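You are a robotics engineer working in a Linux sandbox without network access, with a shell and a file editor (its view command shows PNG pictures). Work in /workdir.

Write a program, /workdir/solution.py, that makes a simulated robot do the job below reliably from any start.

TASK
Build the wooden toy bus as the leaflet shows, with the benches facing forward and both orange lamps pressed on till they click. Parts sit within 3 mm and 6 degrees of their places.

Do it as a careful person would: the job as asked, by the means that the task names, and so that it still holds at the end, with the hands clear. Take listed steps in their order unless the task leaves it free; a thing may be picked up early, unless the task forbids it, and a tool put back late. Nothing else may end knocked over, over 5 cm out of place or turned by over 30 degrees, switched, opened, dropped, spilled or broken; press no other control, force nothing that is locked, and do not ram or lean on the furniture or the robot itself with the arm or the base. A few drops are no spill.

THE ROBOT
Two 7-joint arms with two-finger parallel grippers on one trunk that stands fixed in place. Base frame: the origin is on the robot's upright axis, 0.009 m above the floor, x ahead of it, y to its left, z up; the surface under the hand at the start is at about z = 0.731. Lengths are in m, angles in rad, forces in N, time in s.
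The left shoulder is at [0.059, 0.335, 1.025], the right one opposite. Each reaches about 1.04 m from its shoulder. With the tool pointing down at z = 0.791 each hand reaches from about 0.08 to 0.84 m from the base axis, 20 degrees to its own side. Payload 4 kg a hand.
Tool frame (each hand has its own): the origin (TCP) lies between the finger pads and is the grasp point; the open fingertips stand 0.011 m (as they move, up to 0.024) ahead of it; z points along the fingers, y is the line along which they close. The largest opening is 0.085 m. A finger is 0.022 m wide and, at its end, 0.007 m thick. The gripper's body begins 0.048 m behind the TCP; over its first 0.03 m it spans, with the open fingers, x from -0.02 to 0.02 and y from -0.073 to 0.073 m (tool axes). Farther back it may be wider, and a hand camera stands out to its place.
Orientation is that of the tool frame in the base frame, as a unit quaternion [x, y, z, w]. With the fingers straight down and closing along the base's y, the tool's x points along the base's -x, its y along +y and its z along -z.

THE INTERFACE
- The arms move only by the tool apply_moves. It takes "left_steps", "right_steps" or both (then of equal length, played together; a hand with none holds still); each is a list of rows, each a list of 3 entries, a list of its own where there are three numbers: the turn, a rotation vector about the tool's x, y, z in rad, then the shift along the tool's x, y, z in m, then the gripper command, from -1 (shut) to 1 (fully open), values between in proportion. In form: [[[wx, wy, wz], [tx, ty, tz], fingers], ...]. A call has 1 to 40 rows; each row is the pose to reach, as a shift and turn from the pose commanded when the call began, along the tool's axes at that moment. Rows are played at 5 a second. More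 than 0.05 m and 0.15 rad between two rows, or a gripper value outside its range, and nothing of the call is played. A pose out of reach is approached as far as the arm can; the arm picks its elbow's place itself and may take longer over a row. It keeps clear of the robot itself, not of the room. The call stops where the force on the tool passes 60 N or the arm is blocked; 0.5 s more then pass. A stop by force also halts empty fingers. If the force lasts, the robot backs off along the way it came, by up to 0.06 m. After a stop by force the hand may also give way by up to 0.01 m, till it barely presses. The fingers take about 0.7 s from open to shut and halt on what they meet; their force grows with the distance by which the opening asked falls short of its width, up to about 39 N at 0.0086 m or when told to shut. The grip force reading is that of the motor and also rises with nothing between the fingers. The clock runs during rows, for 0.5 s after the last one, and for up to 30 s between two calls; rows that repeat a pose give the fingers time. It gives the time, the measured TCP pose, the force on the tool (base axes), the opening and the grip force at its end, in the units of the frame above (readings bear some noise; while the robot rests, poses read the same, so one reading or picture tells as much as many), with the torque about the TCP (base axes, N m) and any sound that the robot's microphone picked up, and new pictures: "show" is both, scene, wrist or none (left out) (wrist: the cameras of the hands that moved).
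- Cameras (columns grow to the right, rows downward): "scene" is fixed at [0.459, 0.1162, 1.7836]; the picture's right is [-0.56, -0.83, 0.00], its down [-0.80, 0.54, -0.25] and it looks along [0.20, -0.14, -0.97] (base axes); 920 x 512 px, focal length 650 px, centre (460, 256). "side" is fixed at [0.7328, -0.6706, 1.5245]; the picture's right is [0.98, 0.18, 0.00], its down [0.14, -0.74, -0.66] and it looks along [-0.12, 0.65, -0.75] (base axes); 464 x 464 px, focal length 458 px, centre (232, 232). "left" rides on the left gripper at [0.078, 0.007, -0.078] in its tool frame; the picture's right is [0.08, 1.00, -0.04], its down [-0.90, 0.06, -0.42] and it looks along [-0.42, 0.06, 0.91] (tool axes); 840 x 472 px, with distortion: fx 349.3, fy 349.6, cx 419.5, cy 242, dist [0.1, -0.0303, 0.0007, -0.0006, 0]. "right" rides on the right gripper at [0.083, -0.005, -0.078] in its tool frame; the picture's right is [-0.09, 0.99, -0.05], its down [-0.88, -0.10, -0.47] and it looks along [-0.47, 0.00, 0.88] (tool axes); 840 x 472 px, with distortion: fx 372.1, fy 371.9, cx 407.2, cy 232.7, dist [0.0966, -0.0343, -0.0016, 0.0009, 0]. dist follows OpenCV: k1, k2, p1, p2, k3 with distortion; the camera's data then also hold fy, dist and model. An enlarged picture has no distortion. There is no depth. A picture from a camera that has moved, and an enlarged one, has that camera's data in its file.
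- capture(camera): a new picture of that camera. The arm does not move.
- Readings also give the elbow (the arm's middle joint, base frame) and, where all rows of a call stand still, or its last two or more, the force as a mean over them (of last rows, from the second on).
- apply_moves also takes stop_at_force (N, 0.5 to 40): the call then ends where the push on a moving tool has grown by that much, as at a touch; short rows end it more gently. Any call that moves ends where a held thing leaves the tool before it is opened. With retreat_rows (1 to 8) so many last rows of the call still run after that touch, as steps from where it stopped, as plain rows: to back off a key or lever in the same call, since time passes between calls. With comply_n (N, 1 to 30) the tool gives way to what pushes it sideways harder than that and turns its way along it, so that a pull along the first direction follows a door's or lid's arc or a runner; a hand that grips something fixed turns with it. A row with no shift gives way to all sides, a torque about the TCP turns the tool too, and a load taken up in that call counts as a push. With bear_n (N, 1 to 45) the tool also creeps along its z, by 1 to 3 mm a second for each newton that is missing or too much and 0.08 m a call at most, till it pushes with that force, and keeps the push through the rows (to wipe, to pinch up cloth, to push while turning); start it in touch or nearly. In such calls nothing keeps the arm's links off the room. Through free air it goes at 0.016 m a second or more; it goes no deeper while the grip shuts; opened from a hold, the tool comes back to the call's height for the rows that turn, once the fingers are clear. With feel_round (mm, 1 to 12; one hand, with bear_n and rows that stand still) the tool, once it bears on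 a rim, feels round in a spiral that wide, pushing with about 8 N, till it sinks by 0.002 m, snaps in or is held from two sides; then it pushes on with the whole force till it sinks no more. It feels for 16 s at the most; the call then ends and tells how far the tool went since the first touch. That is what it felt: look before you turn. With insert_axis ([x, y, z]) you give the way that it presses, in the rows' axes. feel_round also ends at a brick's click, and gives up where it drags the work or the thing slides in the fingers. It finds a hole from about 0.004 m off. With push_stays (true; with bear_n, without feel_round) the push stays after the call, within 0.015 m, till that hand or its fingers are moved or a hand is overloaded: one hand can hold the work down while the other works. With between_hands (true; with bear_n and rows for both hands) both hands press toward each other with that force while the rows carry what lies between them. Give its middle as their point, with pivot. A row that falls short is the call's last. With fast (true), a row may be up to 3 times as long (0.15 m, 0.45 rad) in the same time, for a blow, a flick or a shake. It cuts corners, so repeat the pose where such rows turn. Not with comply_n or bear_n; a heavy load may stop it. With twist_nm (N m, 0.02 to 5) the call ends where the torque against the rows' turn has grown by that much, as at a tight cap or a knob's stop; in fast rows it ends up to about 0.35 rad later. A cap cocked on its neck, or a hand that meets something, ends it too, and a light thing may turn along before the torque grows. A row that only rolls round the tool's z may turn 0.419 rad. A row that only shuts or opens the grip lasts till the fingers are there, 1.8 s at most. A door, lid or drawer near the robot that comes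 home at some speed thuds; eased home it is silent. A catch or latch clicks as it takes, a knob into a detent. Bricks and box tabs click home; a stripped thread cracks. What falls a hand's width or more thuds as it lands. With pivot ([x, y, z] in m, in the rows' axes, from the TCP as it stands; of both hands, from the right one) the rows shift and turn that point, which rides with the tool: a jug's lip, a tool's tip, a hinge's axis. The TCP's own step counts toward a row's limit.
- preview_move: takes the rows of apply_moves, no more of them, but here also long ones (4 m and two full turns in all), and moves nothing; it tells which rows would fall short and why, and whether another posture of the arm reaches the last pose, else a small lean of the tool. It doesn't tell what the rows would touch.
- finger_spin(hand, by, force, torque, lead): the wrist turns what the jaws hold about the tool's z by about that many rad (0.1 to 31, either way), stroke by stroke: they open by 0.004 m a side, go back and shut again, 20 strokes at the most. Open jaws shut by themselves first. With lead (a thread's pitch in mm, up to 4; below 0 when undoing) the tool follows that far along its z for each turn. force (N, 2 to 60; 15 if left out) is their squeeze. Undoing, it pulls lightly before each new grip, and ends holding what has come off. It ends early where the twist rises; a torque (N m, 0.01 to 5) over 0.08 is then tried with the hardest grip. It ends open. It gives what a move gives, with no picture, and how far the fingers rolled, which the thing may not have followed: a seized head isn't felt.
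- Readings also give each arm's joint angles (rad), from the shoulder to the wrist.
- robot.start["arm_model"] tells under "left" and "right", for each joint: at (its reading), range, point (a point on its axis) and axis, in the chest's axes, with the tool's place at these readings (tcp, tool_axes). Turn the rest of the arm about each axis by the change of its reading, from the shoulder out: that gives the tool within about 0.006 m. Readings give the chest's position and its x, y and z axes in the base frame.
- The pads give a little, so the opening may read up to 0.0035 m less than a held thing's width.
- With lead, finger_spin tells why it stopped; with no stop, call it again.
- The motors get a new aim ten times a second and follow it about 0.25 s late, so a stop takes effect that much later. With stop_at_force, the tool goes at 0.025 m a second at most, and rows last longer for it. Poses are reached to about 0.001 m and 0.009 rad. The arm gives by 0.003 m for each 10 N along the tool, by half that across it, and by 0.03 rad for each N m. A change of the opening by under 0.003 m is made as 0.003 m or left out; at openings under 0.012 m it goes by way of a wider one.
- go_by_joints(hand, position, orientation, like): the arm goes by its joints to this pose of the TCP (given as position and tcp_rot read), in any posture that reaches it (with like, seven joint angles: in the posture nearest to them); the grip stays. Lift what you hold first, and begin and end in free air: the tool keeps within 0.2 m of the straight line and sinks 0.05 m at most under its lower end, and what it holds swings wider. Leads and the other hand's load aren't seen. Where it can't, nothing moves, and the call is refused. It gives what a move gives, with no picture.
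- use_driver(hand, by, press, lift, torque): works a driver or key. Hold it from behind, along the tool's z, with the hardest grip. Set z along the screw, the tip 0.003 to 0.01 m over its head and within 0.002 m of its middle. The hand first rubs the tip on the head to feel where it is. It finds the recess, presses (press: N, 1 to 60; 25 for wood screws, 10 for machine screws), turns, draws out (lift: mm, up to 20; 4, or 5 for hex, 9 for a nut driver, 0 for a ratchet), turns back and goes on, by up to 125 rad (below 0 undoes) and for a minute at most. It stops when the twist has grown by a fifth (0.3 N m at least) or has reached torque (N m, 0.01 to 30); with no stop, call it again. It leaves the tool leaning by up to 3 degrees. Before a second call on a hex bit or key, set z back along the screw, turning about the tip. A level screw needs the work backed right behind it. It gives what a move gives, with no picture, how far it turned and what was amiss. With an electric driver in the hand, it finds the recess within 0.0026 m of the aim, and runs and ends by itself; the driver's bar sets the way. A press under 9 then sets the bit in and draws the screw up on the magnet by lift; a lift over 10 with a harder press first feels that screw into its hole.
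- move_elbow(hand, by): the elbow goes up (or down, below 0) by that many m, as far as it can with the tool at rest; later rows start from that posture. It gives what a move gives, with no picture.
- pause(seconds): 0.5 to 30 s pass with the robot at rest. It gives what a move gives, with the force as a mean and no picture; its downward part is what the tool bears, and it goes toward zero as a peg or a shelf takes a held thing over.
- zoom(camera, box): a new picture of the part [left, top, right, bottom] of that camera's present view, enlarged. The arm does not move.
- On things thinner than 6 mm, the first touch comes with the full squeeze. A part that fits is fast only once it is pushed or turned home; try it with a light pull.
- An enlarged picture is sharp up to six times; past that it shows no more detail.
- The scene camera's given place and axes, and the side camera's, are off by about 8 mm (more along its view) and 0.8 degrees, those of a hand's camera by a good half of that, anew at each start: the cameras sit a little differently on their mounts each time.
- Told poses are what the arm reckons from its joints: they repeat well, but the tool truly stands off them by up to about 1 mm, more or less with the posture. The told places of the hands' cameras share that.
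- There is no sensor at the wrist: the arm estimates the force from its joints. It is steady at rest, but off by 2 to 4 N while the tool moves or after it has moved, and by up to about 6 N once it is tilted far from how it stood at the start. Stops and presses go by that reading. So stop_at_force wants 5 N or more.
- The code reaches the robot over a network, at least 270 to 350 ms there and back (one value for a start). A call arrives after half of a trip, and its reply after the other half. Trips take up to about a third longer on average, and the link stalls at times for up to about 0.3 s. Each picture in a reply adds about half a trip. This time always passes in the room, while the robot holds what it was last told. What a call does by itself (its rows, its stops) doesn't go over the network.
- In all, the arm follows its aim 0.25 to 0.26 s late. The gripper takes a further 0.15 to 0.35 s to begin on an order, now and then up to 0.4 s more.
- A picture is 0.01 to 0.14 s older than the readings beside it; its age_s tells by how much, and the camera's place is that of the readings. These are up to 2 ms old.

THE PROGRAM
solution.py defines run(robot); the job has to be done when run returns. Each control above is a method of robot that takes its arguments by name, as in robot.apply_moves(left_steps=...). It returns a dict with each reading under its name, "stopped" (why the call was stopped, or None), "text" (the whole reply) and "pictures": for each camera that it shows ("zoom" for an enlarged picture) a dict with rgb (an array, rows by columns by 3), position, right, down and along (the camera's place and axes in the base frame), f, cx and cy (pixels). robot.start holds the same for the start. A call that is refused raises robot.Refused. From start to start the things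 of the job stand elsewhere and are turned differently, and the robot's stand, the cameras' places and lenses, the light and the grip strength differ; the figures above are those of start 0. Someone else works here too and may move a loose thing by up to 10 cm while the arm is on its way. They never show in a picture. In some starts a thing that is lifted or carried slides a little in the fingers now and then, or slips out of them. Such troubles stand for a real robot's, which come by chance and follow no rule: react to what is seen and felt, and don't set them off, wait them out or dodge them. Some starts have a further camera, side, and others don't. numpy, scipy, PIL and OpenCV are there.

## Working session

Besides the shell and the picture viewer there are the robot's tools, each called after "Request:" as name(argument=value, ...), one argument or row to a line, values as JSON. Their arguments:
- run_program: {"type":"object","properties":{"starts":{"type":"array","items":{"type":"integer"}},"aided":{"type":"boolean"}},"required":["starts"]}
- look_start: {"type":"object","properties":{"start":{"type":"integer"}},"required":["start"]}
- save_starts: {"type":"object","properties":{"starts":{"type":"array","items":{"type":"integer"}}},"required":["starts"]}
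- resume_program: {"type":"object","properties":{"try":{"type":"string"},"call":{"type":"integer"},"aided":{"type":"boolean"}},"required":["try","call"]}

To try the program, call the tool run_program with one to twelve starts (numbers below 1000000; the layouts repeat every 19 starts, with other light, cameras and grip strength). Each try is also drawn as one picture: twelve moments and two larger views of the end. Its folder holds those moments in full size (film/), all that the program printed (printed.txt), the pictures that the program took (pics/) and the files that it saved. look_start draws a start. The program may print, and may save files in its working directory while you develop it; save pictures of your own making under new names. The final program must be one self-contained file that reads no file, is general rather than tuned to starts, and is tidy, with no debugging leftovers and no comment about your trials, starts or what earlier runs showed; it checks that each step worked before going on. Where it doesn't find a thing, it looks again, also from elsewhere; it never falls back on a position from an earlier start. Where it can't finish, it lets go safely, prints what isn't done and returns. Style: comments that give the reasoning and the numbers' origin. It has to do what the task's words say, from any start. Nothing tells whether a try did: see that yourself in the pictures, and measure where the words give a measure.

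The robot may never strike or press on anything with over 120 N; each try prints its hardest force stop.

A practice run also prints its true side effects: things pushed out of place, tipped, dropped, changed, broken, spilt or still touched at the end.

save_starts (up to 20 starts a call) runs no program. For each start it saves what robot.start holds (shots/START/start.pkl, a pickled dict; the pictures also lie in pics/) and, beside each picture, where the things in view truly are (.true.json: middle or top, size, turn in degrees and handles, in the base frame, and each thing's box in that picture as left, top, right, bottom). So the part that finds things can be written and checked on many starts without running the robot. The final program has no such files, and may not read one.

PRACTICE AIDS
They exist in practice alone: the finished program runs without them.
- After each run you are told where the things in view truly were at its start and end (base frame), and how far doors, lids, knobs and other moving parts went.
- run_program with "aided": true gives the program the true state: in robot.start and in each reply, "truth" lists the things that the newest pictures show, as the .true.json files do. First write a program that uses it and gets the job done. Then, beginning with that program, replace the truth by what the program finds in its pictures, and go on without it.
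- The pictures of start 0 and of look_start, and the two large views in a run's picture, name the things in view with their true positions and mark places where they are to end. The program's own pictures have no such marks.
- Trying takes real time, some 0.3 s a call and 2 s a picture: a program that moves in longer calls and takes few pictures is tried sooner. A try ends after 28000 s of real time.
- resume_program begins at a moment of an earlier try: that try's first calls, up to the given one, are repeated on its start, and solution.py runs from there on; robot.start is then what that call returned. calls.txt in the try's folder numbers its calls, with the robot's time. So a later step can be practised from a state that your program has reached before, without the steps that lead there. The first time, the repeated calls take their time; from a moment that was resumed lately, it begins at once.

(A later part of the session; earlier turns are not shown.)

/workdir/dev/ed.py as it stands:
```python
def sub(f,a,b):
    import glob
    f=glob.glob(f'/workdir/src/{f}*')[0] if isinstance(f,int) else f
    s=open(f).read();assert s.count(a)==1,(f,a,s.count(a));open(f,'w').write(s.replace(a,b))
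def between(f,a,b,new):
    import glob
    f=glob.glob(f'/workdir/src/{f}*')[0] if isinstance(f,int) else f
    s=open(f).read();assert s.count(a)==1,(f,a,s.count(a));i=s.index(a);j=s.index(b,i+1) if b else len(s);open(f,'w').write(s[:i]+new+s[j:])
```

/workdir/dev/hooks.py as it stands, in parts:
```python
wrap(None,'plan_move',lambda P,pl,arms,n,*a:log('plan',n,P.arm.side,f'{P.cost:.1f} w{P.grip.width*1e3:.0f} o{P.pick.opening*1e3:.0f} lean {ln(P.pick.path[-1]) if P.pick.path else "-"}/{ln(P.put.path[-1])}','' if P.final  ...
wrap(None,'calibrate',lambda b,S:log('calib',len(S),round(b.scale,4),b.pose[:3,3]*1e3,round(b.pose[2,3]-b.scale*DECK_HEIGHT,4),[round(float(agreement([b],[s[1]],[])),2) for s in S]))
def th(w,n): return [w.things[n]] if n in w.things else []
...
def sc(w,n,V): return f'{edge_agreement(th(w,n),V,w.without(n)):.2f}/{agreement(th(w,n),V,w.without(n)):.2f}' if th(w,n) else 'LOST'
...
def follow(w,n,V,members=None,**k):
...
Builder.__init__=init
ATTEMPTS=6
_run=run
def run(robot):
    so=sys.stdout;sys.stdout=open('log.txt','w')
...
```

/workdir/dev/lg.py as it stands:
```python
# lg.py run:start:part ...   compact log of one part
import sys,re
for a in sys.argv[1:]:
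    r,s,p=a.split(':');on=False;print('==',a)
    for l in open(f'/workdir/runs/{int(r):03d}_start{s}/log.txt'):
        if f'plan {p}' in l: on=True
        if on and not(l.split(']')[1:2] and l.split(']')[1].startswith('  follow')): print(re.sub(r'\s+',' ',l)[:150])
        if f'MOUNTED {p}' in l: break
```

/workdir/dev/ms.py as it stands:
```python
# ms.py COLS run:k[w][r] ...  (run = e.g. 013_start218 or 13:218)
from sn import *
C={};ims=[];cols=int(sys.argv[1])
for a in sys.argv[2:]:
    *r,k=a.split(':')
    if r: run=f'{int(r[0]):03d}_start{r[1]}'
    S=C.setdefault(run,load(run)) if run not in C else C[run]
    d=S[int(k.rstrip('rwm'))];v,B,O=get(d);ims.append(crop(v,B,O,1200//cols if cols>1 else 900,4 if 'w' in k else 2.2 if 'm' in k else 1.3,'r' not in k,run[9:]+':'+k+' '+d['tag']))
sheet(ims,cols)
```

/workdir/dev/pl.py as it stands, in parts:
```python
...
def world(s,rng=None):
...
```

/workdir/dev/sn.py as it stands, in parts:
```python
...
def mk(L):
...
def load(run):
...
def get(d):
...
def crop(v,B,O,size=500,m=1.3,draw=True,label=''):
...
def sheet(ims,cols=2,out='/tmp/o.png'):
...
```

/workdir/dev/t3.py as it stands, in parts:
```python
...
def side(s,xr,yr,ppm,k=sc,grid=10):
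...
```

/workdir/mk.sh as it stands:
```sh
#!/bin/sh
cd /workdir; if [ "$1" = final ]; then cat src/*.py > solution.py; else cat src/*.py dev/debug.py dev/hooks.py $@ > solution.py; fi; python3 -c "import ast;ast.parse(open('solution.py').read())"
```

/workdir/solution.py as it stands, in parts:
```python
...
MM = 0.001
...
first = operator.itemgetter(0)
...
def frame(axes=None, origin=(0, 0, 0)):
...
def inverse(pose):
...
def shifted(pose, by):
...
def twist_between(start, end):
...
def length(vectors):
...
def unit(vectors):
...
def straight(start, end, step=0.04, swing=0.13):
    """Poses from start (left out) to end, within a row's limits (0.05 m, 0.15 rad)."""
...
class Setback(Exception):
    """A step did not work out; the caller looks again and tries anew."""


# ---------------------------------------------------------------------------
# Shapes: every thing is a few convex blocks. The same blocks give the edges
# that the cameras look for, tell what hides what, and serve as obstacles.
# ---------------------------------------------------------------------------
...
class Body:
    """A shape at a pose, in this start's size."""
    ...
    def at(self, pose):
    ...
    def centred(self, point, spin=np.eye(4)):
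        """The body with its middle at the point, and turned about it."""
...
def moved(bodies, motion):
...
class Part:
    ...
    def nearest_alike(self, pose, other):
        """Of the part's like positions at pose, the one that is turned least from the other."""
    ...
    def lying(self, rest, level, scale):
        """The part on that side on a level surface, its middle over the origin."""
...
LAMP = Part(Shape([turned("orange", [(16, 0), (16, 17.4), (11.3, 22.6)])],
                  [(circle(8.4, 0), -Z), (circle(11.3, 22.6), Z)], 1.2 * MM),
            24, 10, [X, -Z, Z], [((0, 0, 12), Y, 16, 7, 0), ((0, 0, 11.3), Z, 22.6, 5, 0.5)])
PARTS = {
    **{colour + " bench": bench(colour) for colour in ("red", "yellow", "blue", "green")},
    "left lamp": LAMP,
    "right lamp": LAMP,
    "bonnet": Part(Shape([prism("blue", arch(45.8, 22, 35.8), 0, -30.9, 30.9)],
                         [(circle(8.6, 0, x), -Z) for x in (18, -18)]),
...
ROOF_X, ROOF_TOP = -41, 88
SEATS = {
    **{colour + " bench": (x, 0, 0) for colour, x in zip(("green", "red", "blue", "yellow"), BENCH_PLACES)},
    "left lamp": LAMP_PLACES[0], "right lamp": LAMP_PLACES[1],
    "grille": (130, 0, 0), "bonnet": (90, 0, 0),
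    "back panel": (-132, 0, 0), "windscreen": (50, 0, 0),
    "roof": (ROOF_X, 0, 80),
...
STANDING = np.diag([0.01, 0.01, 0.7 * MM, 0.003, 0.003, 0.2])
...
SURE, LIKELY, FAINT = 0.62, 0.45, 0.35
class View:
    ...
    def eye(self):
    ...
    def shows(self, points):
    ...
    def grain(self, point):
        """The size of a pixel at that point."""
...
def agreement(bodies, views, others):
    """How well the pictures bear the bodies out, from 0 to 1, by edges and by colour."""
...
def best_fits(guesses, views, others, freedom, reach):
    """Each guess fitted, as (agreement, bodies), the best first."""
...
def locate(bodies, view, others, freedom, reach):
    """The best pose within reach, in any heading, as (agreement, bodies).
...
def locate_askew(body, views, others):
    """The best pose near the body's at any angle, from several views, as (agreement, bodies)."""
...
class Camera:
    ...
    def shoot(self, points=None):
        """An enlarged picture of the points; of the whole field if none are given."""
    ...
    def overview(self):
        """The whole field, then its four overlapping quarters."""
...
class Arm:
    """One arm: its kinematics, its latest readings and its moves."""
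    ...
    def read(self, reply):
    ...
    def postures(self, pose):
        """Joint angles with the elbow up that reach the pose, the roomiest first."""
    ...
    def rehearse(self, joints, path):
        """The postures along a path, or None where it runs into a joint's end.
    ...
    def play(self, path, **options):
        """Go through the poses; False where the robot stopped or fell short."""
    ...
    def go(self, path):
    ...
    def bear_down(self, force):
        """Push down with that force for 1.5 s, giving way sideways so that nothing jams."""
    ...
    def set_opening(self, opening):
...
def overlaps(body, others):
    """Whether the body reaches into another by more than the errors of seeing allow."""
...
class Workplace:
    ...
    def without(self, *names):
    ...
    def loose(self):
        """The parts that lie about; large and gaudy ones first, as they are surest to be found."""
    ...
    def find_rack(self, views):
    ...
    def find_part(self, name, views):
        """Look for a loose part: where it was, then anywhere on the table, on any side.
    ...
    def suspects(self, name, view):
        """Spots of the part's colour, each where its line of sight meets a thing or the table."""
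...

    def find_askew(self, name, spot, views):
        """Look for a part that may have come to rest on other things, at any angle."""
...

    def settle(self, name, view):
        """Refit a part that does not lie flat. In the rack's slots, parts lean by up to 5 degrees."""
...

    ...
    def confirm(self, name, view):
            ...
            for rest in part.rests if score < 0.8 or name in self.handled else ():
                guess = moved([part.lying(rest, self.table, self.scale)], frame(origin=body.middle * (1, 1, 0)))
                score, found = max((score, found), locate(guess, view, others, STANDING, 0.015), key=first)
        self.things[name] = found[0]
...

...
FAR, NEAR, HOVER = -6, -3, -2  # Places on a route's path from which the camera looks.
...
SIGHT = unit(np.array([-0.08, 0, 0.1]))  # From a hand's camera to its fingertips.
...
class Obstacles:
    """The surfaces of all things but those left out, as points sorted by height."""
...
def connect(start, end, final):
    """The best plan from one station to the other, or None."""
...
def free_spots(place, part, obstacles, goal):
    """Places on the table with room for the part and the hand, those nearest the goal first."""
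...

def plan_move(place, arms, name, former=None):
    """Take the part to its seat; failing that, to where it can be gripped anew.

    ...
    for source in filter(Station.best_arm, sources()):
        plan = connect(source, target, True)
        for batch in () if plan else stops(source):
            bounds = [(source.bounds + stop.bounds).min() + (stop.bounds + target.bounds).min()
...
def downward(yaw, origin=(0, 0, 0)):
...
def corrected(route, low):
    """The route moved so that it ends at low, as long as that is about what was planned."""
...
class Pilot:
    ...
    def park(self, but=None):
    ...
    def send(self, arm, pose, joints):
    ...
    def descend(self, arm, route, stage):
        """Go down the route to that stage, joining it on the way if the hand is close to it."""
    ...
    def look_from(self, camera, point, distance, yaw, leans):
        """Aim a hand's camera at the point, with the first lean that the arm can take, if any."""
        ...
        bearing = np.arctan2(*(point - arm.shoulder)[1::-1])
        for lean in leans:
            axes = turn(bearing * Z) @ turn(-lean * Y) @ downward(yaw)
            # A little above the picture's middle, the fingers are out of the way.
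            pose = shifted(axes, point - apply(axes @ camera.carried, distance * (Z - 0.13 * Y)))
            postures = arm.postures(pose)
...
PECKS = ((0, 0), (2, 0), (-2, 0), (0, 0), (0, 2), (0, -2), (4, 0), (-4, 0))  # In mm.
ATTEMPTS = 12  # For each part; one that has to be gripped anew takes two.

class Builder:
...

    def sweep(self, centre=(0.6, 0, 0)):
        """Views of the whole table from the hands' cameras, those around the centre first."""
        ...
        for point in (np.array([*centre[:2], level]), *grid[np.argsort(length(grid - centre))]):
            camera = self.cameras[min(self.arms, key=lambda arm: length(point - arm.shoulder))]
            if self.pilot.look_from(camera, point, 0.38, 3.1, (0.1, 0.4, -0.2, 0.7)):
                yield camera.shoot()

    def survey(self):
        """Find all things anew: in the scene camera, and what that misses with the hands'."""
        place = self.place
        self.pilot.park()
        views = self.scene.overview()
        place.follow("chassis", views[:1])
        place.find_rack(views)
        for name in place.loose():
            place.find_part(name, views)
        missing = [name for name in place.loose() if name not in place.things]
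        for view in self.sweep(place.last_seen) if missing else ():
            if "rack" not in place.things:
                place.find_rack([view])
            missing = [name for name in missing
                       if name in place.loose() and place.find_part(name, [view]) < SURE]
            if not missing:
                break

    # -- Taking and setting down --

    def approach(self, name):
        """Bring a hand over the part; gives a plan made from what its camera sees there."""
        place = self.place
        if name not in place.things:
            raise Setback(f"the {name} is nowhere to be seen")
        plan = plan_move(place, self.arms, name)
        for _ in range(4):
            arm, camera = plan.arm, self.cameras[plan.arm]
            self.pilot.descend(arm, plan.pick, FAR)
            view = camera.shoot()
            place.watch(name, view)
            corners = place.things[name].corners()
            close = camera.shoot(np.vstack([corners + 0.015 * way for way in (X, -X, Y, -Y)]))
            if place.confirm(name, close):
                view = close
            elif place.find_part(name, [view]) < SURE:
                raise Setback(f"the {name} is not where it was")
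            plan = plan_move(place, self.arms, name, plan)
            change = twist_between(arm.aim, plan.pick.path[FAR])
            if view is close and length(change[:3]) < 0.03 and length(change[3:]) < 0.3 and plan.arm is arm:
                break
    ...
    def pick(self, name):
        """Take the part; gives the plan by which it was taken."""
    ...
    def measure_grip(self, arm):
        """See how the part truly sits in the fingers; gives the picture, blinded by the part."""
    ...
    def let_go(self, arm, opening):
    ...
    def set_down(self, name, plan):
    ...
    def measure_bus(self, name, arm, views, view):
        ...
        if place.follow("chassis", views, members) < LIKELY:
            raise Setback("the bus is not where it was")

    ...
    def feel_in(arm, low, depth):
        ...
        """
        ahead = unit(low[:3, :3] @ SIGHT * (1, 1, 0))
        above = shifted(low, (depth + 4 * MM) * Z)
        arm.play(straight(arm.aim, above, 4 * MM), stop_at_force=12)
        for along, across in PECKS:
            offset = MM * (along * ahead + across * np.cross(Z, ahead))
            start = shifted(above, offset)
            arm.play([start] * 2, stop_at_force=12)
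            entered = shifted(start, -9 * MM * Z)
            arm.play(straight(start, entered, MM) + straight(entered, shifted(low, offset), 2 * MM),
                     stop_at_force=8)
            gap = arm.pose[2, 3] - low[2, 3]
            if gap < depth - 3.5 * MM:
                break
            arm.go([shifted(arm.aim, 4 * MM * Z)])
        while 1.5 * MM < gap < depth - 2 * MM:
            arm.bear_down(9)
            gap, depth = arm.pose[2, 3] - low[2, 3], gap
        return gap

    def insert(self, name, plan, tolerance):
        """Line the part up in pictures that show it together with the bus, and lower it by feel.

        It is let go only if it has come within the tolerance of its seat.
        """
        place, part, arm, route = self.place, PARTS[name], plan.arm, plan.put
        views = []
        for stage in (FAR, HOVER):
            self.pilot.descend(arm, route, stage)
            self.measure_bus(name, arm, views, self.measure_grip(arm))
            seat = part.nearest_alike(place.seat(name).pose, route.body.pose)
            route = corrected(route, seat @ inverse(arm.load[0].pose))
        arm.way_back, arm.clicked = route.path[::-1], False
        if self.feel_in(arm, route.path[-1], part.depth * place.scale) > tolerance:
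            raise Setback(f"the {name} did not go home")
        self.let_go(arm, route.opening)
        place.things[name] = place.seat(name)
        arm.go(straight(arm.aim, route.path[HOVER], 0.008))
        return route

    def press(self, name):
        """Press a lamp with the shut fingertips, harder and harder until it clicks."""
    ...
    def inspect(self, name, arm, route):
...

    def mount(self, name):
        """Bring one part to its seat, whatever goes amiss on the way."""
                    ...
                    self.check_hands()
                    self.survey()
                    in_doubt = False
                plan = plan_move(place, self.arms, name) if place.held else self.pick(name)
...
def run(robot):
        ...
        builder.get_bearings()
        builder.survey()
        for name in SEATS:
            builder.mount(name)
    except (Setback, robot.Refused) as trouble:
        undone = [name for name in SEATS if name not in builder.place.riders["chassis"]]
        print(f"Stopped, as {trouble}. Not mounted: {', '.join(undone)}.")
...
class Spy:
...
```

```bash
cd /workdir && cat > /tmp/e.py <<'EOF'
exec(open('dev/ed.py').read())
between(50,'    def find_askew','    def settle','''    def examine(self, name, spot, views):
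        """Look for a part at the spot: flat on the table, else at any angle on other things."""
        part = PARTS[name]
        others = [body for body in self.without(name) if length(body.middle - spot) < body.radius + 0.15]
        guesses = [locate([self.lying_at(part, rest, spot)], view, others, STANDING, 0.03)[1]
                   for rest in part.rests for view in views]
        results = [best_fits(guesses, views, others, STANDING, 3 * MM)[0]]
        if results[0][0] < SURE + 0.1:
            score, found = locate_askew(guesses[0][0].centred(spot), views, others)
            results.append((score - 0.06, found))
        score, (found,) = best = max(results, key=first)
        if score < LIKELY or overlaps(found, others):
            return False
        self.things[name] = found
        (self.askew.discard if best is results[0] else self.askew.add)(name)
        return True

    def lying_at(self, part, rest, spot):
        body = part.lying(rest, self.table, self.scale)
        return body.at(shifted(body.pose, (*spot[:2], 0)))

''')
sub(50,'''                guess = moved([part.lying(rest, self.table, self.scale)], frame(origin=body.middle * (1, 1, 0)))
''','''                guess = [self.lying_at(part, rest, body.middle)]
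''')
sub(60,'def plan_move(place, arms, name, former=None):','def plan_move(place, arms, name, former=None, direct=True):')
sub(60,'        plan = connect(source, target, True)\n','        plan = direct and connect(source, target, True)\n')
sub(70,'''        for lean in leans:
''','''        for further, lean in itertools.product((0, 0.08), leans):
''')
sub(70,'distance * (Z - 0.13 * Y)','(distance + further) * (Z - 0.13 * Y)')
between(80,'    def survey','    # -- Taking and','''    def survey(self):
        """Find all things anew in the scene camera; gives its picture."""
        place = self.place
        self.pilot.park()
        views = self.scene.overview()
        place.follow("chassis", views[:1])
        place.find_rack(views)
        for name in place.loose():
            place.find_part(name, views)
        return views[0]

    def take_stock(self):
        """Find the whole kit; what the scene camera misses, with the hands' cameras."""
        place = self.place
        self.survey()
        missing = [name for name in place.loose() if name not in place.things]
        for view in self.sweep() if missing else ():
            if "rack" not in place.things:
                place.find_rack([view])
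            missing = [name for name in missing
                       if name in place.loose() and place.find_part(name, [view]) < SURE]
            if not missing:
                break

    def look_around(self, spot, radius):
        """Enlarged pictures of the spot from 0.3 m: from above, and 20 degrees to either side."""
        camera = self.nearest_camera(spot)
        aside = np.cross(Z, unit((spot - camera.arm.shoulder) * (1, 1, 0)))
        rim = spot + (radius + 0.03) * np.array([X, -X, Y, -Y])
        return [camera.shoot(rim) for offset in (-0.11, 0, 0.11)
                if self.pilot.look_from(camera, spot + offset * aside, 0.3, 3.1, LEANS)]

    def track_down(self, name):
        """Find a lost part: look closely at each spot where it may be, the likeliest first."""
        place, visited = self.place, []
        for view in itertools.chain([self.survey()], self.sweep(place.last_seen)):
            place.find_part(name, [view])
            spots = [place.things.pop(name).middle] if name in place.things else []
            for spot in (*spots, *itertools.islice(place.suspects(name, view), 1)):
                if all(length(spot - other) > 0.015 for other in visited):
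                    visited.append(spot)
                    views = self.look_around(spot, PARTS[name].shape.radius)
                    if views and place.examine(name, spot, views):
                        return
        raise Impasse(f"the {name} is nowhere to be seen")

''')
sub(80,'''            camera = self.cameras[min(self.arms, key=lambda arm: length(point - arm.shoulder))]
            if self.pilot.look_from(camera, point, 0.38, 3.1, (0.1, 0.4, -0.2, 0.7)):''','''            camera = self.nearest_camera(point)
            if self.pilot.look_from(camera, point, 0.38, 3.1, LEANS):''')
sub(80,'''    def sweep(''','''    def nearest_camera(self, point):
        return self.cameras[min(self.arms, key=lambda arm: length(point - arm.shoulder))]

    def sweep(''')
sub(80,'''PECKS =''','''LEANS = (0.3, 0.1, 0.5, -0.2, 0.7)  # Of the tool, for looking down; the camera leans 0.45 against it.
PECKS =''')
sub(80,'''        if name not in place.things:
            raise Setback(f"the {name} is nowhere to be seen")
''','')
sub(10,'''    """A step did not work out; the caller looks again and tries anew."""
''','''    """A step did not work out; the caller looks again and tries anew."""


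class Impasse(Exception):
    """The job cannot be finished."""
''')
sub(80,'''            raise Setback("the bus is not where it was")''','''            self.survey()
            raise Setback("the bus is not where it was")''')
between(80,'        ahead = unit(low[:3, :3] @ SIGHT','    def press','''        ahead = unit(low[:3, :3] @ SIGHT * (1, 1, 0))
        above = shifted(low, (depth + 4 * MM) * Z)
        arm.play(straight(arm.aim, above, 4 * MM), stop_at_force=12)
        for along, across in PECKS:
            offset = MM * (along * ahead + across * np.cross(Z, ahead))
            # Slow where a touch is to be expected. The ladder is left to sink the last 4 mm
            # by itself, since a push on it would lever the roof up.
            stages = [shifted(low, offset + height * Z) for height in
                      (depth + 4 * MM, depth - 5 * MM, 0.12 * depth, 0.04 * depth)]
            arm.play(stages[:1] * 2, stop_at_force=12)
            arm.play([pose for start, end, step in zip(stages, stages[1:], (MM, 3 * MM, MM))
                      for pose in straight(start, end, step)], stop_at_force=8)
            gap = arm.pose[2, 3] - low[2, 3]
            if gap < depth - 3.5 * MM:
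                break
            arm.go([shifted(arm.aim, 4 * MM * Z)])
        else:
            return False
        before = np.inf
        while 0.2 * depth < gap < before - 2 * MM:
            arm.bear_down(8)
            gap, before = arm.pose[2, 3] - low[2, 3], gap
        return True

    def insert(self, name, plan):
        """Line the part up in pictures that show it together with the bus, and lower it by feel."""
        place, part, arm, route = self.place, PARTS[name], plan.arm, plan.put
        views = []
        for stage in (FAR, HOVER):
            self.pilot.descend(arm, route, stage)
            self.measure_bus(name, arm, views, self.measure_grip(arm))
            seat = part.nearest_alike(place.seat(name).pose, route.body.pose)
            route = corrected(route, seat @ inverse(arm.load[0].pose))
        arm.way_back, arm.clicked = route.path[::-1], False
        if not self.feel_in(arm, route.path[-1], part.depth * place.scale):
            raise Setback(f"the {name} did not go in")
        self.let_go(arm, route.opening)
        place.things[name] = place.seat(name)
        arm.go(straight(arm.aim, route.path[HOVER], 0.008))
        return route

''')
between(80,'    def mount','def run(','''    def lay_down(self):
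        """Lower what a hand holds onto a free spot of the table, by touch, and let go."""
        for arm in self.arms:
            for body in arm.load:
                obstacles = Obstacles(self.place)
                spots = free_spots(self.place, body, obstacles, arm.shoulder + 0.5 * X)
                poses = (downward(yaw, (*spot, obstacles.top + 0.15)) for spot in spots for yaw in range(6))
                pose = next(filter(arm.postures, poses), None)
                if pose is None:
                    raise Setback("there is no room to lay a part down")
                self.pilot.send(arm, pose, arm.postures(pose)[0])
                arm.way_back, self.place.last_seen = [pose], pose[:3, 3]
                low = shifted(pose, (obstacles.table + 0.027 - pose[2, 3]) * Z)
                arm.play(straight(pose, low, 3 * MM), stop_at_force=8)
                self.let_go(arm, arm.width + 0.02)

    def mount(self, name):
        """Bring one part to its seat, whatever goes amiss on the way."""
        place, in_doubt, misses = self.place, False, 0
        for _ in range(ATTEMPTS):
            try:
                if in_doubt:
                    self.check_hands()
                if place.held and misses > 3:
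                    self.lay_down()
                if place.held:  # After three misses in one grip, the part is to be gripped anew.
                    plan = plan_move(place, self.arms, name, direct=misses < 3)
                else:
                    if name not in place.things:
                        self.track_down(name)
                    elif in_doubt:
                        self.survey()
                    misses = 0
                    plan = self.pick(name)
                in_doubt = False
                if not plan.final:
                    self.set_down(name, plan)
                    continue
                route = self.insert(name, plan)
                if not plan.arm.clicked:
                    self.inspect(name, plan.arm, route)
                    if PARTS[name] is LAMP:
                        self.press(name)
                place.riders["chassis"].append(name)
                return
            except Setback as setback:
                print(f"Looking again: {setback}.")
                in_doubt, misses = True, misses + 1
        raise Impasse(f"the {name} could not be mounted")

    def finish(self):
        """Lay down what a hand still holds, and take the hands away."""
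        self.check_hands()
        self.lay_down()
        self.pilot.park()


''')
sub(80,'        builder.survey()\n','        builder.take_stock()\n')
sub(80,'''    except (Setback, robot.Refused) as trouble:
        undone''','''    except (Setback, Impasse, robot.Refused) as trouble:
        undone''')
sub(80,'ATTEMPTS = 12 ','ATTEMPTS = 16 ')
sub('dev/hooks.py',"lambda P,pl,arms,n,*a:","lambda P,pl,arms,n,*a,**k:")
sub('dev/hooks.py',"ATTEMPTS=6","""ATTEMPTS=9
def aex(r,w,n,spot,V):
    t=D.truth.get(TN.get(n));log('EXAMINE',n,r,'askew' if n in w.askew else 'flat',spot*1e3,sc(w,n,V),w.things[n].middle*1e3 if r else '',-w.things[n].pose[2,:3] if r else '',f'{D.dt:.0f}s','true',np.array(t['centre'])*1e3 if t else '',*[snap('examine '+n,v,th(w,n) or [Body(PARTS[n].shape,np.eye(4),w.scale).centred(spot)],w.without(n)) for v in V])
    D.ex=0 if r else getattr(D,'ex',0)+1
    if D.ex>5: D.ex=0;raise Impasse('dev: too many examinations')
wrap(Workplace,'examine',aex)
TN={'chassis':'toy bus chassis','bonnet':'blue toy bonnet','back panel':'green back panel','windscreen':'white windscreen frame','ladder':'orange toy ladder','grille':'silver toy grille','sign':'red roof sign','roof':'yellow toy roof','drum':'red toy drum','trunk':'brown toy trunk','bale':'toy coffee bale','churn':'silver toy churn',**{c+' bench':c+' toy bench' for c in('red','green','blue','yellow')}}""")
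EOF
python3 /tmp/e.py && cat > dev/drop.py <<'EOF'

# ---- drop drill: my own test opens the fingers once for some parts ----
import traceback
D.todo=set();D.rng=None
def dropit(arm,how):
    D.todo.discard(D.b.place.held);log('DROP',D.b.place.held,how,arm.pose[:3,3]*1e3)
    arm.set_opening(max(arm.width+.004,.0125));arm.set_opening(min(.085,arm.width+.02));raise Setback('drill')
_rise=Arm.rise
def rise(arm):
    if arm.load and D.b.place.held in D.todo and sys._getframe(1).f_code.co_name=='pick' and D.rng.random()<.55:
        H=[p for p in arm.way_back if p[2,3]>arm.aim[2,3]+5*MM];k=D.rng.integers(1,len(H)+1)
        arm.go(straight(arm.aim,H[0],.008)+H[1:k]);dropit(arm,'rise')
    _rise(arm)
Arm.rise=rise
_insert=Builder.insert
def insert(b,name,plan):
    if name in D.todo:
        arm=plan.arm;to=plan.put.path[0][:3,3]-arm.aim[:3,3];to[2]=max(0,to[2])
        rows=straight(arm.aim,shifted(arm.aim,to*D.rng.uniform(.2,.9)))
        if D.rng.random()<.6 and arm.rehearse(arm.joints,rows): arm.go(rows);dropit(arm,'carry')
        b.pilot.descend(arm,plan.put,FAR);dropit(arm,'bus')
    return _insert(b,name,plan)
Builder.insert=insert
_mount=Builder.mount
def mount(b,name):
    if D.rng is None:
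        D.rng=np.random.default_rng(int(b.place.table*1e9));D.todo={n for n in PARTS if D.rng.random()<(.5 if 'bench' in n else .75)}
    R=b.place.riders['chassis']
    if name=='roof' and not {'back panel','windscreen'}<=set(R) or SEATS[name][2]==ROOF_TOP and 'roof' not in R: return
    try: _mount(b,name)
    except Exception as e:
        print('FAILED',name,e if isinstance(e,Impasse) else traceback.format_exc())
        b.finish()
Builder.mount=mount
def run(robot):
    so=sys.stdout;sys.stdout=open('log.txt','w')
    try: _run(Spy(robot))
    finally:
        sys.stdout.close();sys.stdout=so;L=open('log.txt').read().split('\n')
        print(sum('DROP' in l for l in L),'drops',sum('MOUNTED' in l for l in L),'mounted',*[l[:80] for l in L if 'FAILED' in l])
EOF
./mk.sh dev/drop.py; python3 -m pyflakes solution.py 2>&1 | head; cat > /tmp/a.py <<'EOF'
import sys,time;sys.path.insert(0,'/workdir/dev')
from sn import *
from pl import world
S=load('011_start202');w,_=world(12)
v,B,O=get(S[46]);w.things={b.name:b for b in O};w.things['right lamp']=w.things.pop('left lamp');w.table=S[46]['table'];w.scale=O[0].scale
for k in(46,47,48):
    print(k,np.array(list(itertools.islice(w.suspects('left lamp',get(S[k])[0]),3))).ravel()*1e3)
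spot=next(w.suspects('left lamp',get(S[47])[0]))
V=[get(S[k])[0] for k in range(47,58)];V=sorted([v for v in V if v.shows(spot)],key=lambda v:v.grain(spot))[:3]
t=time.time();print(w.examine('left lamp',spot,V),time.time()-t,w.askew)
b=w.things.get('left lamp') or Body(LAMP.shape,np.eye(4)).centred(spot)
print(b.pose,agreement([b],V,O));sheet([crop(v,[b],O,300,3) for v in V],3)
S=load('013_start218')
for k,n in((130,'ladder'),(135,'ladder'),(150,'sign')):
    v,B,O=get(S[k]);w.things={b.name:b for b in O+B};t=time.time();s,f=w.settle(n,v);print(n,s,twist_between(B[0].pose,f[0].pose)*1e3,time.time()-t)
EOF
python3 /tmp/a.py; cat shots/0/pics/*scene*.true.json | head -c 500
```

```text
python3.13: No module named pyflakes
46 [ 586.47 -278.15  787.16  602.94 -156.06  827.16  545.5  -142.46  827.16]
47 [ 588.05 -275.54  787.16  684.58 -359.48  777.16  713.07 -353.72  777.16]
48 [ 587.21 -276.08  787.16  607.76 -195.84  802.16  546.62 -180.82  802.16]
True 15.049641609191895 {'left lamp'}
[[ 0.28  0.84 -0.47  0.59]
 [-0.21 -0.42 -0.88 -0.27]
 [-0.94  0.35  0.06  0.79]
 [ 0.    0.    0.    1.  ]] 0.6484444563909616
ladder 0.9418317238953681 [  -1.97    8.84   -0.65 -103.15  -29.78  -10.14] 0.2183692455291748
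ladder 0.9479529868549978 [  -2.17    5.75   -0.35 -104.37  -17.2   -63.9 ] 0.1682295799255371
sign 0.9188908990359586 [-6.15  6.26  0.11  2.62  4.42 -2.39] 0.1466505527496338
{"time_s": 0.0, "things": [{"name": "toy bus chassis", "centre": [0.621, 0.018, 0.767], "size": [0.271, 0.089, 0.03], "yaw": -103.0, "tilt": 0, "foot_top_z": [0.752, 0.782], "box": [361, 239, 540, 348]}, {"name": "green toy bench", "centre": [0.499, 0.016, 0.753], "size": [0.027, 0.082, 0.044], "yaw": -17.0, "tilt": 0, "foot_top_z": [0.731, 0.775], "box": [467, 342, 522, 373]}, {"name": "red toy bench", "centre": [0.641, 0.339, 0.753], "size": [0.027, 0.082, 0.044], "yaw": -149.0, "tilt": 0, "fo
```

View /tmp/o.png

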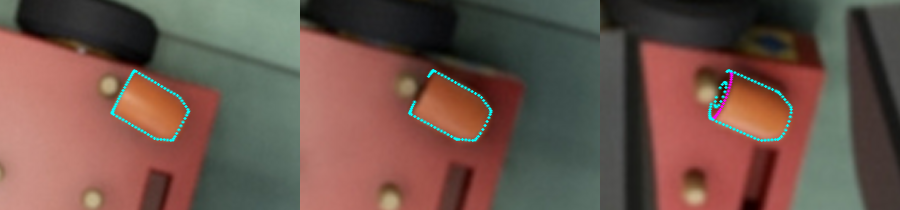

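Request:
run_program(
  starts=[1,3,5,6,7,10,11,13],
  aided=true,
)

```text
start 1: the program ran to its end; ended at 79 s after 31 calls; force stops 0; side effects: none; picture: runs/014_start1/film.png
truly, at the start (base frame, m): toy bus chassis middle [0.633, -0.116, 0.781], turned -98.0 degrees; green toy bench middle [0.568, 0.255, 0.767], turned -114.0 degrees; red toy bench middle [0.496, -0.193, 0.767], turned 179.0 degrees; blue toy bench middle [0.883, 0.259, 0.767], turned 136.0 degrees; yellow toy bench middle [0.743, -0.357, 0.767], turned 94.0 degrees; blue toy bonnet middle [0.483, -0.364, 0.762], turned -60.0 degrees; green back panel middle [0.672, 0.244, 0.801], turned -178.0 degrees; white windscreen frame middle [0.674, 0.204, 0.801], turned -178.0 degrees; orange toy ladder middle [0.675, 0.164, 0.804], turned -178.0 degrees; silver toy grille middle [0.676, 0.124, 0.776], turned -178.0 degrees; red roof sign middle [0.678, 0.084, 0.772], turned 2.0 degrees; yellow toy roof middle [0.789, -0.123, 0.756], turned -80.0 degrees; red toy drum middle [0.648, -0.441, 0.761], turned -11.0 degrees; brown toy trunk middle [0.776, 0.041, 0.761], turned -123.0 degrees; toy coffee bale middle [0.587, -0.302, 0.763], turned -128.0 degrees; silver toy churn middle [0.551, -0.559, 0.766], turned 116.0 degrees
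truly, at the end (base frame, m): toy bus chassis middle [0.633, -0.116, 0.781], turned -98.0 degrees; green toy bench middle [0.568, 0.255, 0.767], turned -114.0 degrees; red toy bench middle [0.496, -0.193, 0.767], turned 179.0 degrees; blue toy bench middle [0.883, 0.259, 0.767], turned 136.0 degrees; yellow toy bench middle [0.743, -0.357, 0.767], turned 94.0 degrees; blue toy bonnet middle [0.483, -0.364, 0.762], turned -60.0 degrees; green back panel middle [0.672, 0.244, 0.801], turned -178.0 degrees; white windscreen frame middle [0.674, 0.204, 0.801], turned -178.0 degrees; orange toy ladder middle [0.675, 0.164, 0.804], turned -178.0 degrees; silver toy grille middle [0.676, 0.124, 0.776], turned -178.0 degrees; red roof sign middle [0.678, 0.084, 0.772], turned 2.0 degrees; yellow toy roof middle [0.789, -0.123, 0.756], turned -80.0 degrees; red toy drum middle [0.648, -0.441, 0.761], turned -11.0 degrees; brown toy trunk middle [0.776, 0.041, 0.761], turned -123.0 degrees; toy coffee bale middle [0.587, -0.302, 0.763], turned -128.0 degrees; silver toy churn middle [0.551, -0.559, 0.766], turned 116.0 degrees
0 drops 0 mounted

start 3: the program ran to its end; ended at 2474 s after 920 calls; force stops 0; side effects: chiva sack was dropped, not set down; picture: runs/014_start3/film.png
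truly, at the start (base frame, m): toy bus chassis middle [0.549, -0.153, 0.77], turned -97.0 degrees; green toy bench middle [0.496, 0.146, 0.756], turned -35.0 degrees; red toy bench middle [0.491, 0.245, 0.756], turned -121.0 degrees; blue toy bench middle [0.448, -0.04, 0.756], turned 132.0 degrees; yellow toy bench middle [0.656, 0.289, 0.756], turned 148.0 degrees; blue toy bonnet middle [0.782, -0.389, 0.751], turned -44.0 degrees; green back panel middle [0.656, 0.184, 0.79], turned 147.0 degrees; white windscreen frame middle [0.635, 0.151, 0.79], turned 147.0 degrees; orange toy ladder middle [0.613, 0.119, 0.792], turned 147.0 degrees; silver toy grille middle [0.592, 0.087, 0.766], turned 147.0 degrees; red roof sign middle [0.571, 0.054, 0.761], turned 147.0 degrees; yellow toy roof middle [0.713, -0.153, 0.746], turned -82.0 degrees; red toy drum middle [0.421, -0.194, 0.75], turned -143.0 degrees; brown toy trunk middle [0.44, -0.373, 0.75], turned 60.0 degrees; toy coffee bale middle [0.428, -0.118, 0.753], turned -19.0 degrees; silver toy churn middle [0.626, -0.582, 0.755], turned 29.0 degrees
truly, at the end (base frame, m): toy bus chassis middle [0.548, -0.156, 0.77], turned -98.0 degrees; green toy bench middle [0.56, -0.062, 0.796], turned -97.0 degrees; red toy bench middle [0.556, -0.099, 0.796], turned -97.0 degrees; blue toy bench middle [0.551, -0.136, 0.796], turned -98.0 degrees; yellow toy bench middle [0.546, -0.172, 0.796], turned -98.0 degrees; blue toy bonnet middle [0.537, -0.238, 0.792], turned -98.0 degrees; green back panel middle [0.564, -0.035, 0.812], turned 172.0 degrees; white windscreen frame middle [0.542, -0.201, 0.812], turned -8.0 degrees; orange toy ladder middle [0.668, -0.078, 0.738], turned 35.0 degrees; silver toy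 grille middle [0.532, -0.274, 0.788], turned 173.0 degrees; red roof sign middle [0.539, -0.218, 0.865], turned 172.0 degrees; yellow toy roof middle [0.552, -0.118, 0.86], turned -98.0 degrees; red toy drum middle [0.561, -0.061, 0.872], turned -125.0 degrees; brown toy trunk middle [0.556, -0.097, 0.872], turned 82.0 degrees; toy coffee bale middle [0.531, -0.125, 0.869], turned -96.0 degrees; silver toy churn middle [0.545, -0.173, 0.877], turned 8.0 degrees
12 drops 15 mounted FAILED bale dev: too many examinations FAILED ladder dev: too many examinations

start 5: the program ran to its end; ended at 1630 s after 524 calls; force stops 0; side effects: chiva bench green on the floor; chiva back was dropped, not set down; picture: runs/014_start5/film.png
truly, at the start (base frame, m): toy bus chassis middle [0.551, -0.078, 0.776], turned -103.0 degrees; green toy bench middle [0.531, 0.167, 0.762], turned -75.0 degrees; red toy bench middle [0.478, 0.07, 0.762], turned -36.0 degrees; blue toy bench middle [0.646, -0.364, 0.762], turned 93.0 degrees; yellow toy bench middle [0.782, 0.118, 0.762], turned -136.0 degrees; blue toy bonnet middle [0.608, 0.332, 0.757], turned -85.0 degrees; green back panel middle [0.668, 0.255, 0.796], turned 173.0 degrees; white windscreen frame middle [0.664, 0.216, 0.796], turned 173.0 degrees; orange toy ladder middle [0.659, 0.176, 0.799], turned 173.0 degrees; silver toy grille middle [0.654, 0.137, 0.772], turned 173.0 degrees; red roof sign middle [0.65, 0.097, 0.767], turned 173.0 degrees; yellow toy roof middle [0.7, -0.134, 0.751], turned 89.0 degrees; red toy drum middle [0.523, -0.373, 0.756], turned 176.0 degrees; brown toy trunk middle [0.439, -0.035, 0.756], turned 62.0 degrees; toy coffee bale middle [0.423, -0.166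, 0.758], turned 28.0 degrees; silver toy churn middle [0.412, -0.262, 0.761], turned -33.0 degrees
truly, at the end (base frame, m): toy bus chassis middle [0.55, -0.081, 0.776], turned -103.0 degrees; green toy bench middle [0.876, 0.642, 0.013], turned -50.0 degrees; red toy bench middle [0.564, -0.023, 0.803], turned -104.0 degrees; blue toy bench middle [0.555, -0.061, 0.803], turned -103.0 degrees; yellow toy bench middle [0.547, -0.097, 0.803], turned -103.0 degrees; blue toy bonnet middle [0.531, -0.164, 0.799], turned -103.0 degrees; green back panel middle [0.628, 0.158, 0.809], turned 175.0 degrees; white windscreen frame middle [0.54, -0.127, 0.819], turned 167.0 degrees; orange toy ladder middle [0.659, 0.176, 0.799], turned 173.0 degrees; silver toy grille middle [0.523, -0.2, 0.794], turned 167.0 degrees; red roof sign middle [0.65, 0.097, 0.767], turned 173.0 degrees; yellow toy roof middle [0.7, -0.134, 0.751], turned 89.0 degrees; red toy drum middle [0.523, -0.373, 0.756], turned 176.0 degrees; brown toy trunk middle [0.439, -0.035, 0.756], turned 62.0 degrees; toy coffee bale middle [0.423, -0.166, 0.758], turned 28.0 degrees; silver toy churn middle [0.413, -0.262, 0.761], turned -32.0 degrees
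6 drops 8 mounted FAILED green bench dev: too many examinations FAILED back panel dev: too many examinations

start 6: the program ran to its end; ended at 2154 s after 602 calls; force stops 0; side effects: chiva bench blue on the floor; chiva back was dropped, not set down; picture: runs/014_start6/film.png
truly, at the start (base frame, m): toy bus chassis middle [0.562, -0.171, 0.777], turned -105.0 degrees; green toy bench middle [0.883, 0.038, 0.763], turned -68.0 degrees; red toy bench middle [0.569, 0.313, 0.763], turned -20.0 degrees; blue toy bench middle [0.522, 0.114, 0.763], turned -40.0 degrees; yellow toy bench middle [0.522, 0.014, 0.763], turned 170.0 degrees; blue toy bonnet middle [0.561, -0.392, 0.758], turned 156.0 degrees; green back panel middle [0.694, 0.205, 0.797], turned 173.0 degrees; white windscreen frame middle [0.69, 0.166, 0.797], turned 173.0 degrees; orange toy ladder middle [0.685, 0.128, 0.8], turned 173.0 degrees; silver toy grille middle [0.68, 0.089, 0.773], turned 173.0 degrees; red roof sign middle [0.676, 0.05, 0.769], turned 173.0 degrees; yellow toy roof middle [0.703, -0.275, 0.753], turned -127.0 degrees; red toy drum middle [0.47, -0.175, 0.758], turned -6.0 degrees; brown toy trunk middle [0.374, -0.393, 0.758], turned -2.0 degrees; toy coffee bale middle [0.416, -0.289, 0.76], turned -118.0 degrees; silver toy churn middle [0.462, -0.378, 0.763], turned -40.0 degrees
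truly, at the end (base frame, m): toy bus chassis middle [0.561, -0.171, 0.777], turned -105.0 degrees; green toy bench middle [0.586, -0.079, 0.804], turned -105.0 degrees; red toy bench middle [0.576, -0.115, 0.804], turned -105.0 degrees; blue toy bench middle [0.212, 0.311, 0.015], turned 58.0 degrees; yellow toy bench middle [0.557, -0.188, 0.804], turned -105.0 degrees; blue toy bonnet middle [0.54, -0.252, 0.8], turned 75.0 degrees; green back panel middle [0.694, 0.205, 0.797], turned 174.0 degrees; white windscreen frame middle [0.83, 0.15, 0.791], turned -7.0 degrees; orange toy ladder middle [0.685, 0.128, 0.8], turned 173.0 degrees; silver toy grille middle [0.506, -0.357, 0.745], turned 161.0 degrees; red roof sign middle [0.675, 0.05, 0.769], turned 173.0 degrees; yellow toy roof middle [0.703, -0.275, 0.753], turned -127.0 degrees; red toy drum middle [0.47, -0.175, 0.758], turned -6.0 degrees; brown toy trunk middle [0.374, -0.393, 0.758], turned -2.0 degrees; toy coffee bale middle [0.416, -0.289, 0.76], turned -118.0 degrees; silver toy churn middle [0.462, -0.378, 0.763], turned -40.0 degrees
7 drops 4 mounted FAILED blue bench dev: too many examinations FAILED left lamp the left lamp could not be mounted FAILED right lamp the right lamp could not be mounted FAILED grille the grille could not be mounted FAILED back panel dev: too many examinations FAILED windscreen dev: too many examinations

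start 7: the program ran to its end; ended at 1740 s after 599 calls; force stops 0; side effects: chiva lamp0 on the floor; chiva bench green was dropped, not set down; picture: runs/014_start7/film.png
truly, at the start (base frame, m): toy bus chassis middle [0.596, -0.074, 0.787], turned -87.0 degrees; green toy bench middle [0.537, 0.148, 0.772], turned -33.0 degrees; red toy bench middle [0.473, 0.28, 0.772], turned -4.0 degrees; blue toy bench middle [0.523, -0.273, 0.772], turned 99.0 degrees; yellow toy bench middle [0.778, 0.184, 0.772], turned 96.0 degrees; blue toy bonnet middle [0.595, 0.381, 0.767], turned 40.0 degrees; green back panel middle [0.668, 0.312, 0.809], turned 170.0 degrees; white windscreen frame middle [0.66, 0.271, 0.809], turned 170.0 degrees; orange toy ladder middle [0.653, 0.23, 0.812], turned 170.0 degrees; silver toy grille middle [0.645, 0.188, 0.783], turned 170.0 degrees; red roof sign middle [0.638, 0.147, 0.778], turned 170.0 degrees; yellow toy roof middle [0.759, -0.166, 0.761], turned -90.0 degrees; red toy drum middle [0.655, -0.252, 0.766], turned 114.0 degrees; brown toy trunk middle [0.669, -0.425, 0.766], turned 23.0 degrees; toy coffee bale middle [0.676, -0.524, 0.769], turned 146.0 degrees; silver toy churn middle [0.516, -0.082, 0.772], turned 33.0 degrees
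truly, at the end (base frame, m): toy bus chassis middle [0.596, -0.077, 0.787], turned -87.0 degrees; green toy bench middle [0.536, 0.147, 0.758], turned 0.0 degrees; red toy bench middle [0.592, -0.015, 0.816], turned -87.0 degrees; blue toy bench middle [0.594, -0.054, 0.816], turned -86.0 degrees; yellow toy bench middle [0.764, 0.12, 0.763], turned -76.0 degrees; blue toy bonnet middle [0.601, -0.166, 0.811], turned 94.0 degrees; green back panel middle [0.668, 0.312, 0.809], turned 170.0 degrees; white windscreen frame middle [0.664, 0.061, 0.78], turned -149.0 degrees; orange toy ladder middle [0.653, 0.23, 0.812], turned 170.0 degrees; silver toy grille middle [0.59, 0.105, 0.753], turned 95.0 degrees; red roof sign middle [0.638, 0.147, 0.778], turned 170.0 degrees; yellow toy roof middle [0.759, -0.166, 0.761], turned -90.0 degrees; red toy drum middle [0.655, -0.252, 0.766], turned 114.0 degrees; brown toy trunk middle [0.669, -0.425, 0.766], turned 23.0 degrees; toy coffee bale middle [0.676, -0.524, 0.769], turned 146.0 degrees; silver toy churn middle [0.516, -0.082, 0.772], turned 33.0 degrees
9 drops 4 mounted FAILED green bench the green bench could not be mounted FAILED yellow bench the yellow bench could not be mounted FAILED right lamp dev: too many examinations FAILED grille the grille could not be mounted FAILED back panel dev: too many examinations FAILED windscreen dev: too many examinations

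start 10: the program ran to its end; ended at 100 s after 30 calls; force stops 0; side effects: none; picture: runs/014_start10/film.png
truly, at the start (base frame, m): toy bus chassis middle [0.557, 0.037, 0.77], turned -85.0 degrees; green toy bench middle [0.448, 0.048, 0.756], turned 135.0 degrees; red toy bench middle [0.411, 0.248, 0.756], turned -2.0 degrees; blue toy bench middle [0.497, 0.288, 0.756], turned -154.0 degrees; yellow toy bench middle [0.454, 0.553, 0.756], turned -91.0 degrees; blue toy bonnet middle [0.582, -0.317, 0.751], turned -102.0 degrees; green back panel middle [0.638, 0.444, 0.79], turned 170.0 degrees; white windscreen frame middle [0.631, 0.405, 0.79], turned 170.0 degrees; orange toy ladder middle [0.624, 0.366, 0.793], turned 170.0 degrees; silver toy grille middle [0.617, 0.328, 0.766], turned 170.0 degrees; red roof sign middle [0.611, 0.289, 0.762], turned 170.0 degrees; yellow toy roof middle [0.73, 0.09, 0.746], turned -98.0 degrees; red toy drum middle [0.435, -0.042, 0.75], turned -157.0 degrees; brown toy trunk middle [0.49, -0.286, 0.75], turned -44.0 degrees; toy coffee bale middle [0.593, -0.248, 0.753], turned 120.0 degrees; silver toy churn middle [0.687, -0.197, 0.755], turned 176.0 degrees
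truly, at the end (base frame, m): toy bus chassis middle [0.557, 0.037, 0.77], turned -85.0 degrees; green toy bench middle [0.448, 0.048, 0.756], turned 135.0 degrees; red toy bench middle [0.411, 0.248, 0.756], turned -2.0 degrees; blue toy bench middle [0.497, 0.288, 0.756], turned -154.0 degrees; yellow toy bench middle [0.454, 0.553, 0.756], turned -91.0 degrees; blue toy bonnet middle [0.582, -0.317, 0.751], turned -102.0 degrees; green back panel middle [0.638, 0.444, 0.79], turned 170.0 degrees; white windscreen frame middle [0.631, 0.405, 0.79], turned 170.0 degrees; orange toy ladder middle [0.624, 0.366, 0.793], turned 170.0 degrees; silver toy grille middle [0.617, 0.328, 0.766], turned 170.0 degrees; red roof sign middle [0.611, 0.289, 0.762], turned 170.0 degrees; yellow toy roof middle [0.73, 0.09, 0.746], turned -98.0 degrees; red toy drum middle [0.435, -0.042, 0.75], turned -157.0 degrees; brown toy trunk middle [0.49, -0.286, 0.75], turned -44.0 degrees; toy coffee bale middle [0.593, -0.248, 0.753], turned 120.0 degrees; silver toy churn middle [0.687, -0.197, 0.755], turned 176.0 degrees
0 drops 0 mounted

start 11: the program ran to its end; ended at 2614 s after 852 calls; force stops 0; side effects: chiva bench yellow on the floor; chiva roof on the floor; picture: runs/014_start11/film.png
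truly, at the start (base frame, m): toy bus chassis middle [0.593, 0.059, 0.771], turned -80.0 degrees; green toy bench middle [0.559, -0.262, 0.758], turned -84.0 degrees; red toy bench middle [0.435, 0.368, 0.758], turned 114.0 degrees; blue toy bench middle [0.479, 0.24, 0.758], turned 124.0 degrees; yellow toy bench middle [0.478, 0.14, 0.758], turned -142.0 degrees; blue toy bonnet middle [0.842, 0.369, 0.753], turned -39.0 degrees; green back panel middle [0.578, 0.444, 0.791], turned -162.0 degrees; white windscreen frame middle [0.59, 0.407, 0.791], turned -162.0 degrees; orange toy ladder middle [0.602, 0.37, 0.794], turned -162.0 degrees; silver toy grille middle [0.614, 0.333, 0.767], turned -162.0 degrees; red roof sign middle [0.626, 0.296, 0.763], turned -162.0 degrees; yellow toy roof middle [0.746, 0.044, 0.747], turned -83.0 degrees; red toy drum middle [0.773, -0.269, 0.752], turned -169.0 degrees; brown toy trunk middle [0.605, -0.121, 0.752], turned 90.0 degrees; toy coffee bale middle [0.478, -0.024, 0.754], turned -99.0 degrees; silver toy churn middle [0.814, -0.156, 0.757], turned -102.0 degrees
truly, at the end (base frame, m): 
8 drops 8 mounted FAILED yellow bench dev: too many examinations FAILED grille the grille could not be mounted FAILED roof dev: too many examinations

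start 13: the program ran to its end; ended at 90 s after 31 calls; force stops 0; side effects: none; picture: runs/014_start13/film.png
truly, at the start (base frame, m): toy bus chassis middle [0.589, 0.085, 0.77], turned -81.0 degrees; green toy bench middle [0.742, 0.353, 0.756], turned -30.0 degrees; red toy bench middle [0.408, 0.493, 0.756], turned 141.0 degrees; blue toy bench middle [0.651, 0.564, 0.756], turned -43.0 degrees; yellow toy bench middle [0.496, 0.109, 0.756], turned 12.0 degrees; blue toy bonnet middle [0.647, -0.099, 0.751], turned -84.0 degrees; green back panel middle [0.542, 0.522, 0.791], turned -179.0 degrees; white windscreen frame middle [0.542, 0.481, 0.791], turned 2.0 degrees; orange toy ladder middle [0.543, 0.44, 0.794], turned -179.0 degrees; silver toy grille middle [0.544, 0.4, 0.766], turned -179.0 degrees; red roof sign middle [0.545, 0.359, 0.761], turned -179.0 degrees; yellow toy roof middle [0.729, 0.135, 0.745], turned -75.0 degrees; red toy drum middle [0.795, -0.067, 0.75], turned -119.0 degrees; brown toy trunk middle [0.513, -0.093, 0.75], turned -85.0 degrees; toy coffee bale middle [0.723, -0.157, 0.752], turned -64.0 degrees; silver toy churn middle [0.648, -0.2, 0.755], turned -131.0 degrees
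truly, at the end (base frame, m): toy bus chassis middle [0.589, 0.085, 0.77], turned -81.0 degrees; green toy bench middle [0.742, 0.353, 0.756], turned -30.0 degrees; red toy bench middle [0.408, 0.493, 0.756], turned 141.0 degrees; blue toy bench middle [0.651, 0.564, 0.756], turned -43.0 degrees; yellow toy bench middle [0.496, 0.109, 0.756], turned 12.0 degrees; blue toy bonnet middle [0.647, -0.099, 0.751], turned -84.0 degrees; green back panel middle [0.542, 0.522, 0.791], turned -179.0 degrees; white windscreen frame middle [0.542, 0.481, 0.791], turned 2.0 degrees; orange toy ladder middle [0.543, 0.44, 0.794], turned -179.0 degrees; silver toy grille middle [0.544, 0.4, 0.766], turned -179.0 degrees; red roof sign middle [0.545, 0.359, 0.761], turned -179.0 degrees; yellow toy roof middle [0.729, 0.135, 0.745], turned -75.0 degrees; red toy drum middle [0.795, -0.067, 0.75], turned -119.0 degrees; brown toy trunk middle [0.513, -0.093, 0.75], turned -85.0 degrees; toy coffee bale middle [0.723, -0.157, 0.752], turned -64.0 degrees; silver toy churn middle [0.648, -0.2, 0.755], turned -131.0 degrees
0 drops 0 mounted
```

```bash
cd /workdir
for s in 1 10 13; do cut -c1-250 runs/014_start$s/log.txt; done; grep -h "EXAMINE" runs/014*/log.txt | wc -l;  grep -h "Looking again" runs/014*/log.txt | sort | uniq -c | sort -rn | cut -c1-150
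```

```text
Stopped, as the chassis is not to be seen. Not mounted: green bench, red bench, blue bench, yellow bench, left lamp, right lamp, grille, bonnet, back panel, windscreen, roof, drum, trunk, bale, churn, ladder, sign.
Stopped, as the chassis is not to be seen. Not mounted: green bench, red bench, blue bench, yellow bench, left lamp, right lamp, grille, bonnet, back panel, windscreen, roof, drum, trunk, bale, churn, ladder, sign.
Stopped, as the chassis is not to be seen. Not mounted: green bench, red bench, blue bench, yellow bench, left lamp, right lamp, grille, bonnet, back panel, windscreen, roof, drum, trunk, bale, churn, ladder, sign.
117
     42 Looking again: drill.
     24 Looking again: no grip can bring the grille to its seat.
     12 Looking again: no grip can bring the right lamp to its seat.
      8 Looking again: no grip can bring the yellow bench to its seat.
      8 Looking again: no grip can bring the green bench to its seat.
      7 Looking again: no grip can bring the left lamp to its seat.
      5 Looking again: the fingers did not close on the windscreen as they should.
      3 Looking again: things have shifted since the move was planned.
      2 Looking again: the right arm was stopped (stopped in row 8 (right hand): the held thing left the tool; the commanded pose is now the measured 
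      1 Looking again: the windscreen did not go in.
      1 Looking again: the red bench is not where it was.
      1 Looking again: the left arm was stopped (stopped in row 8 (left hand): the held thing left the tool; the commanded pose is now the measured on
      1 Looking again: the churn did not go in.
      1 Looking again: no grip can bring the windscreen to its seat.
```

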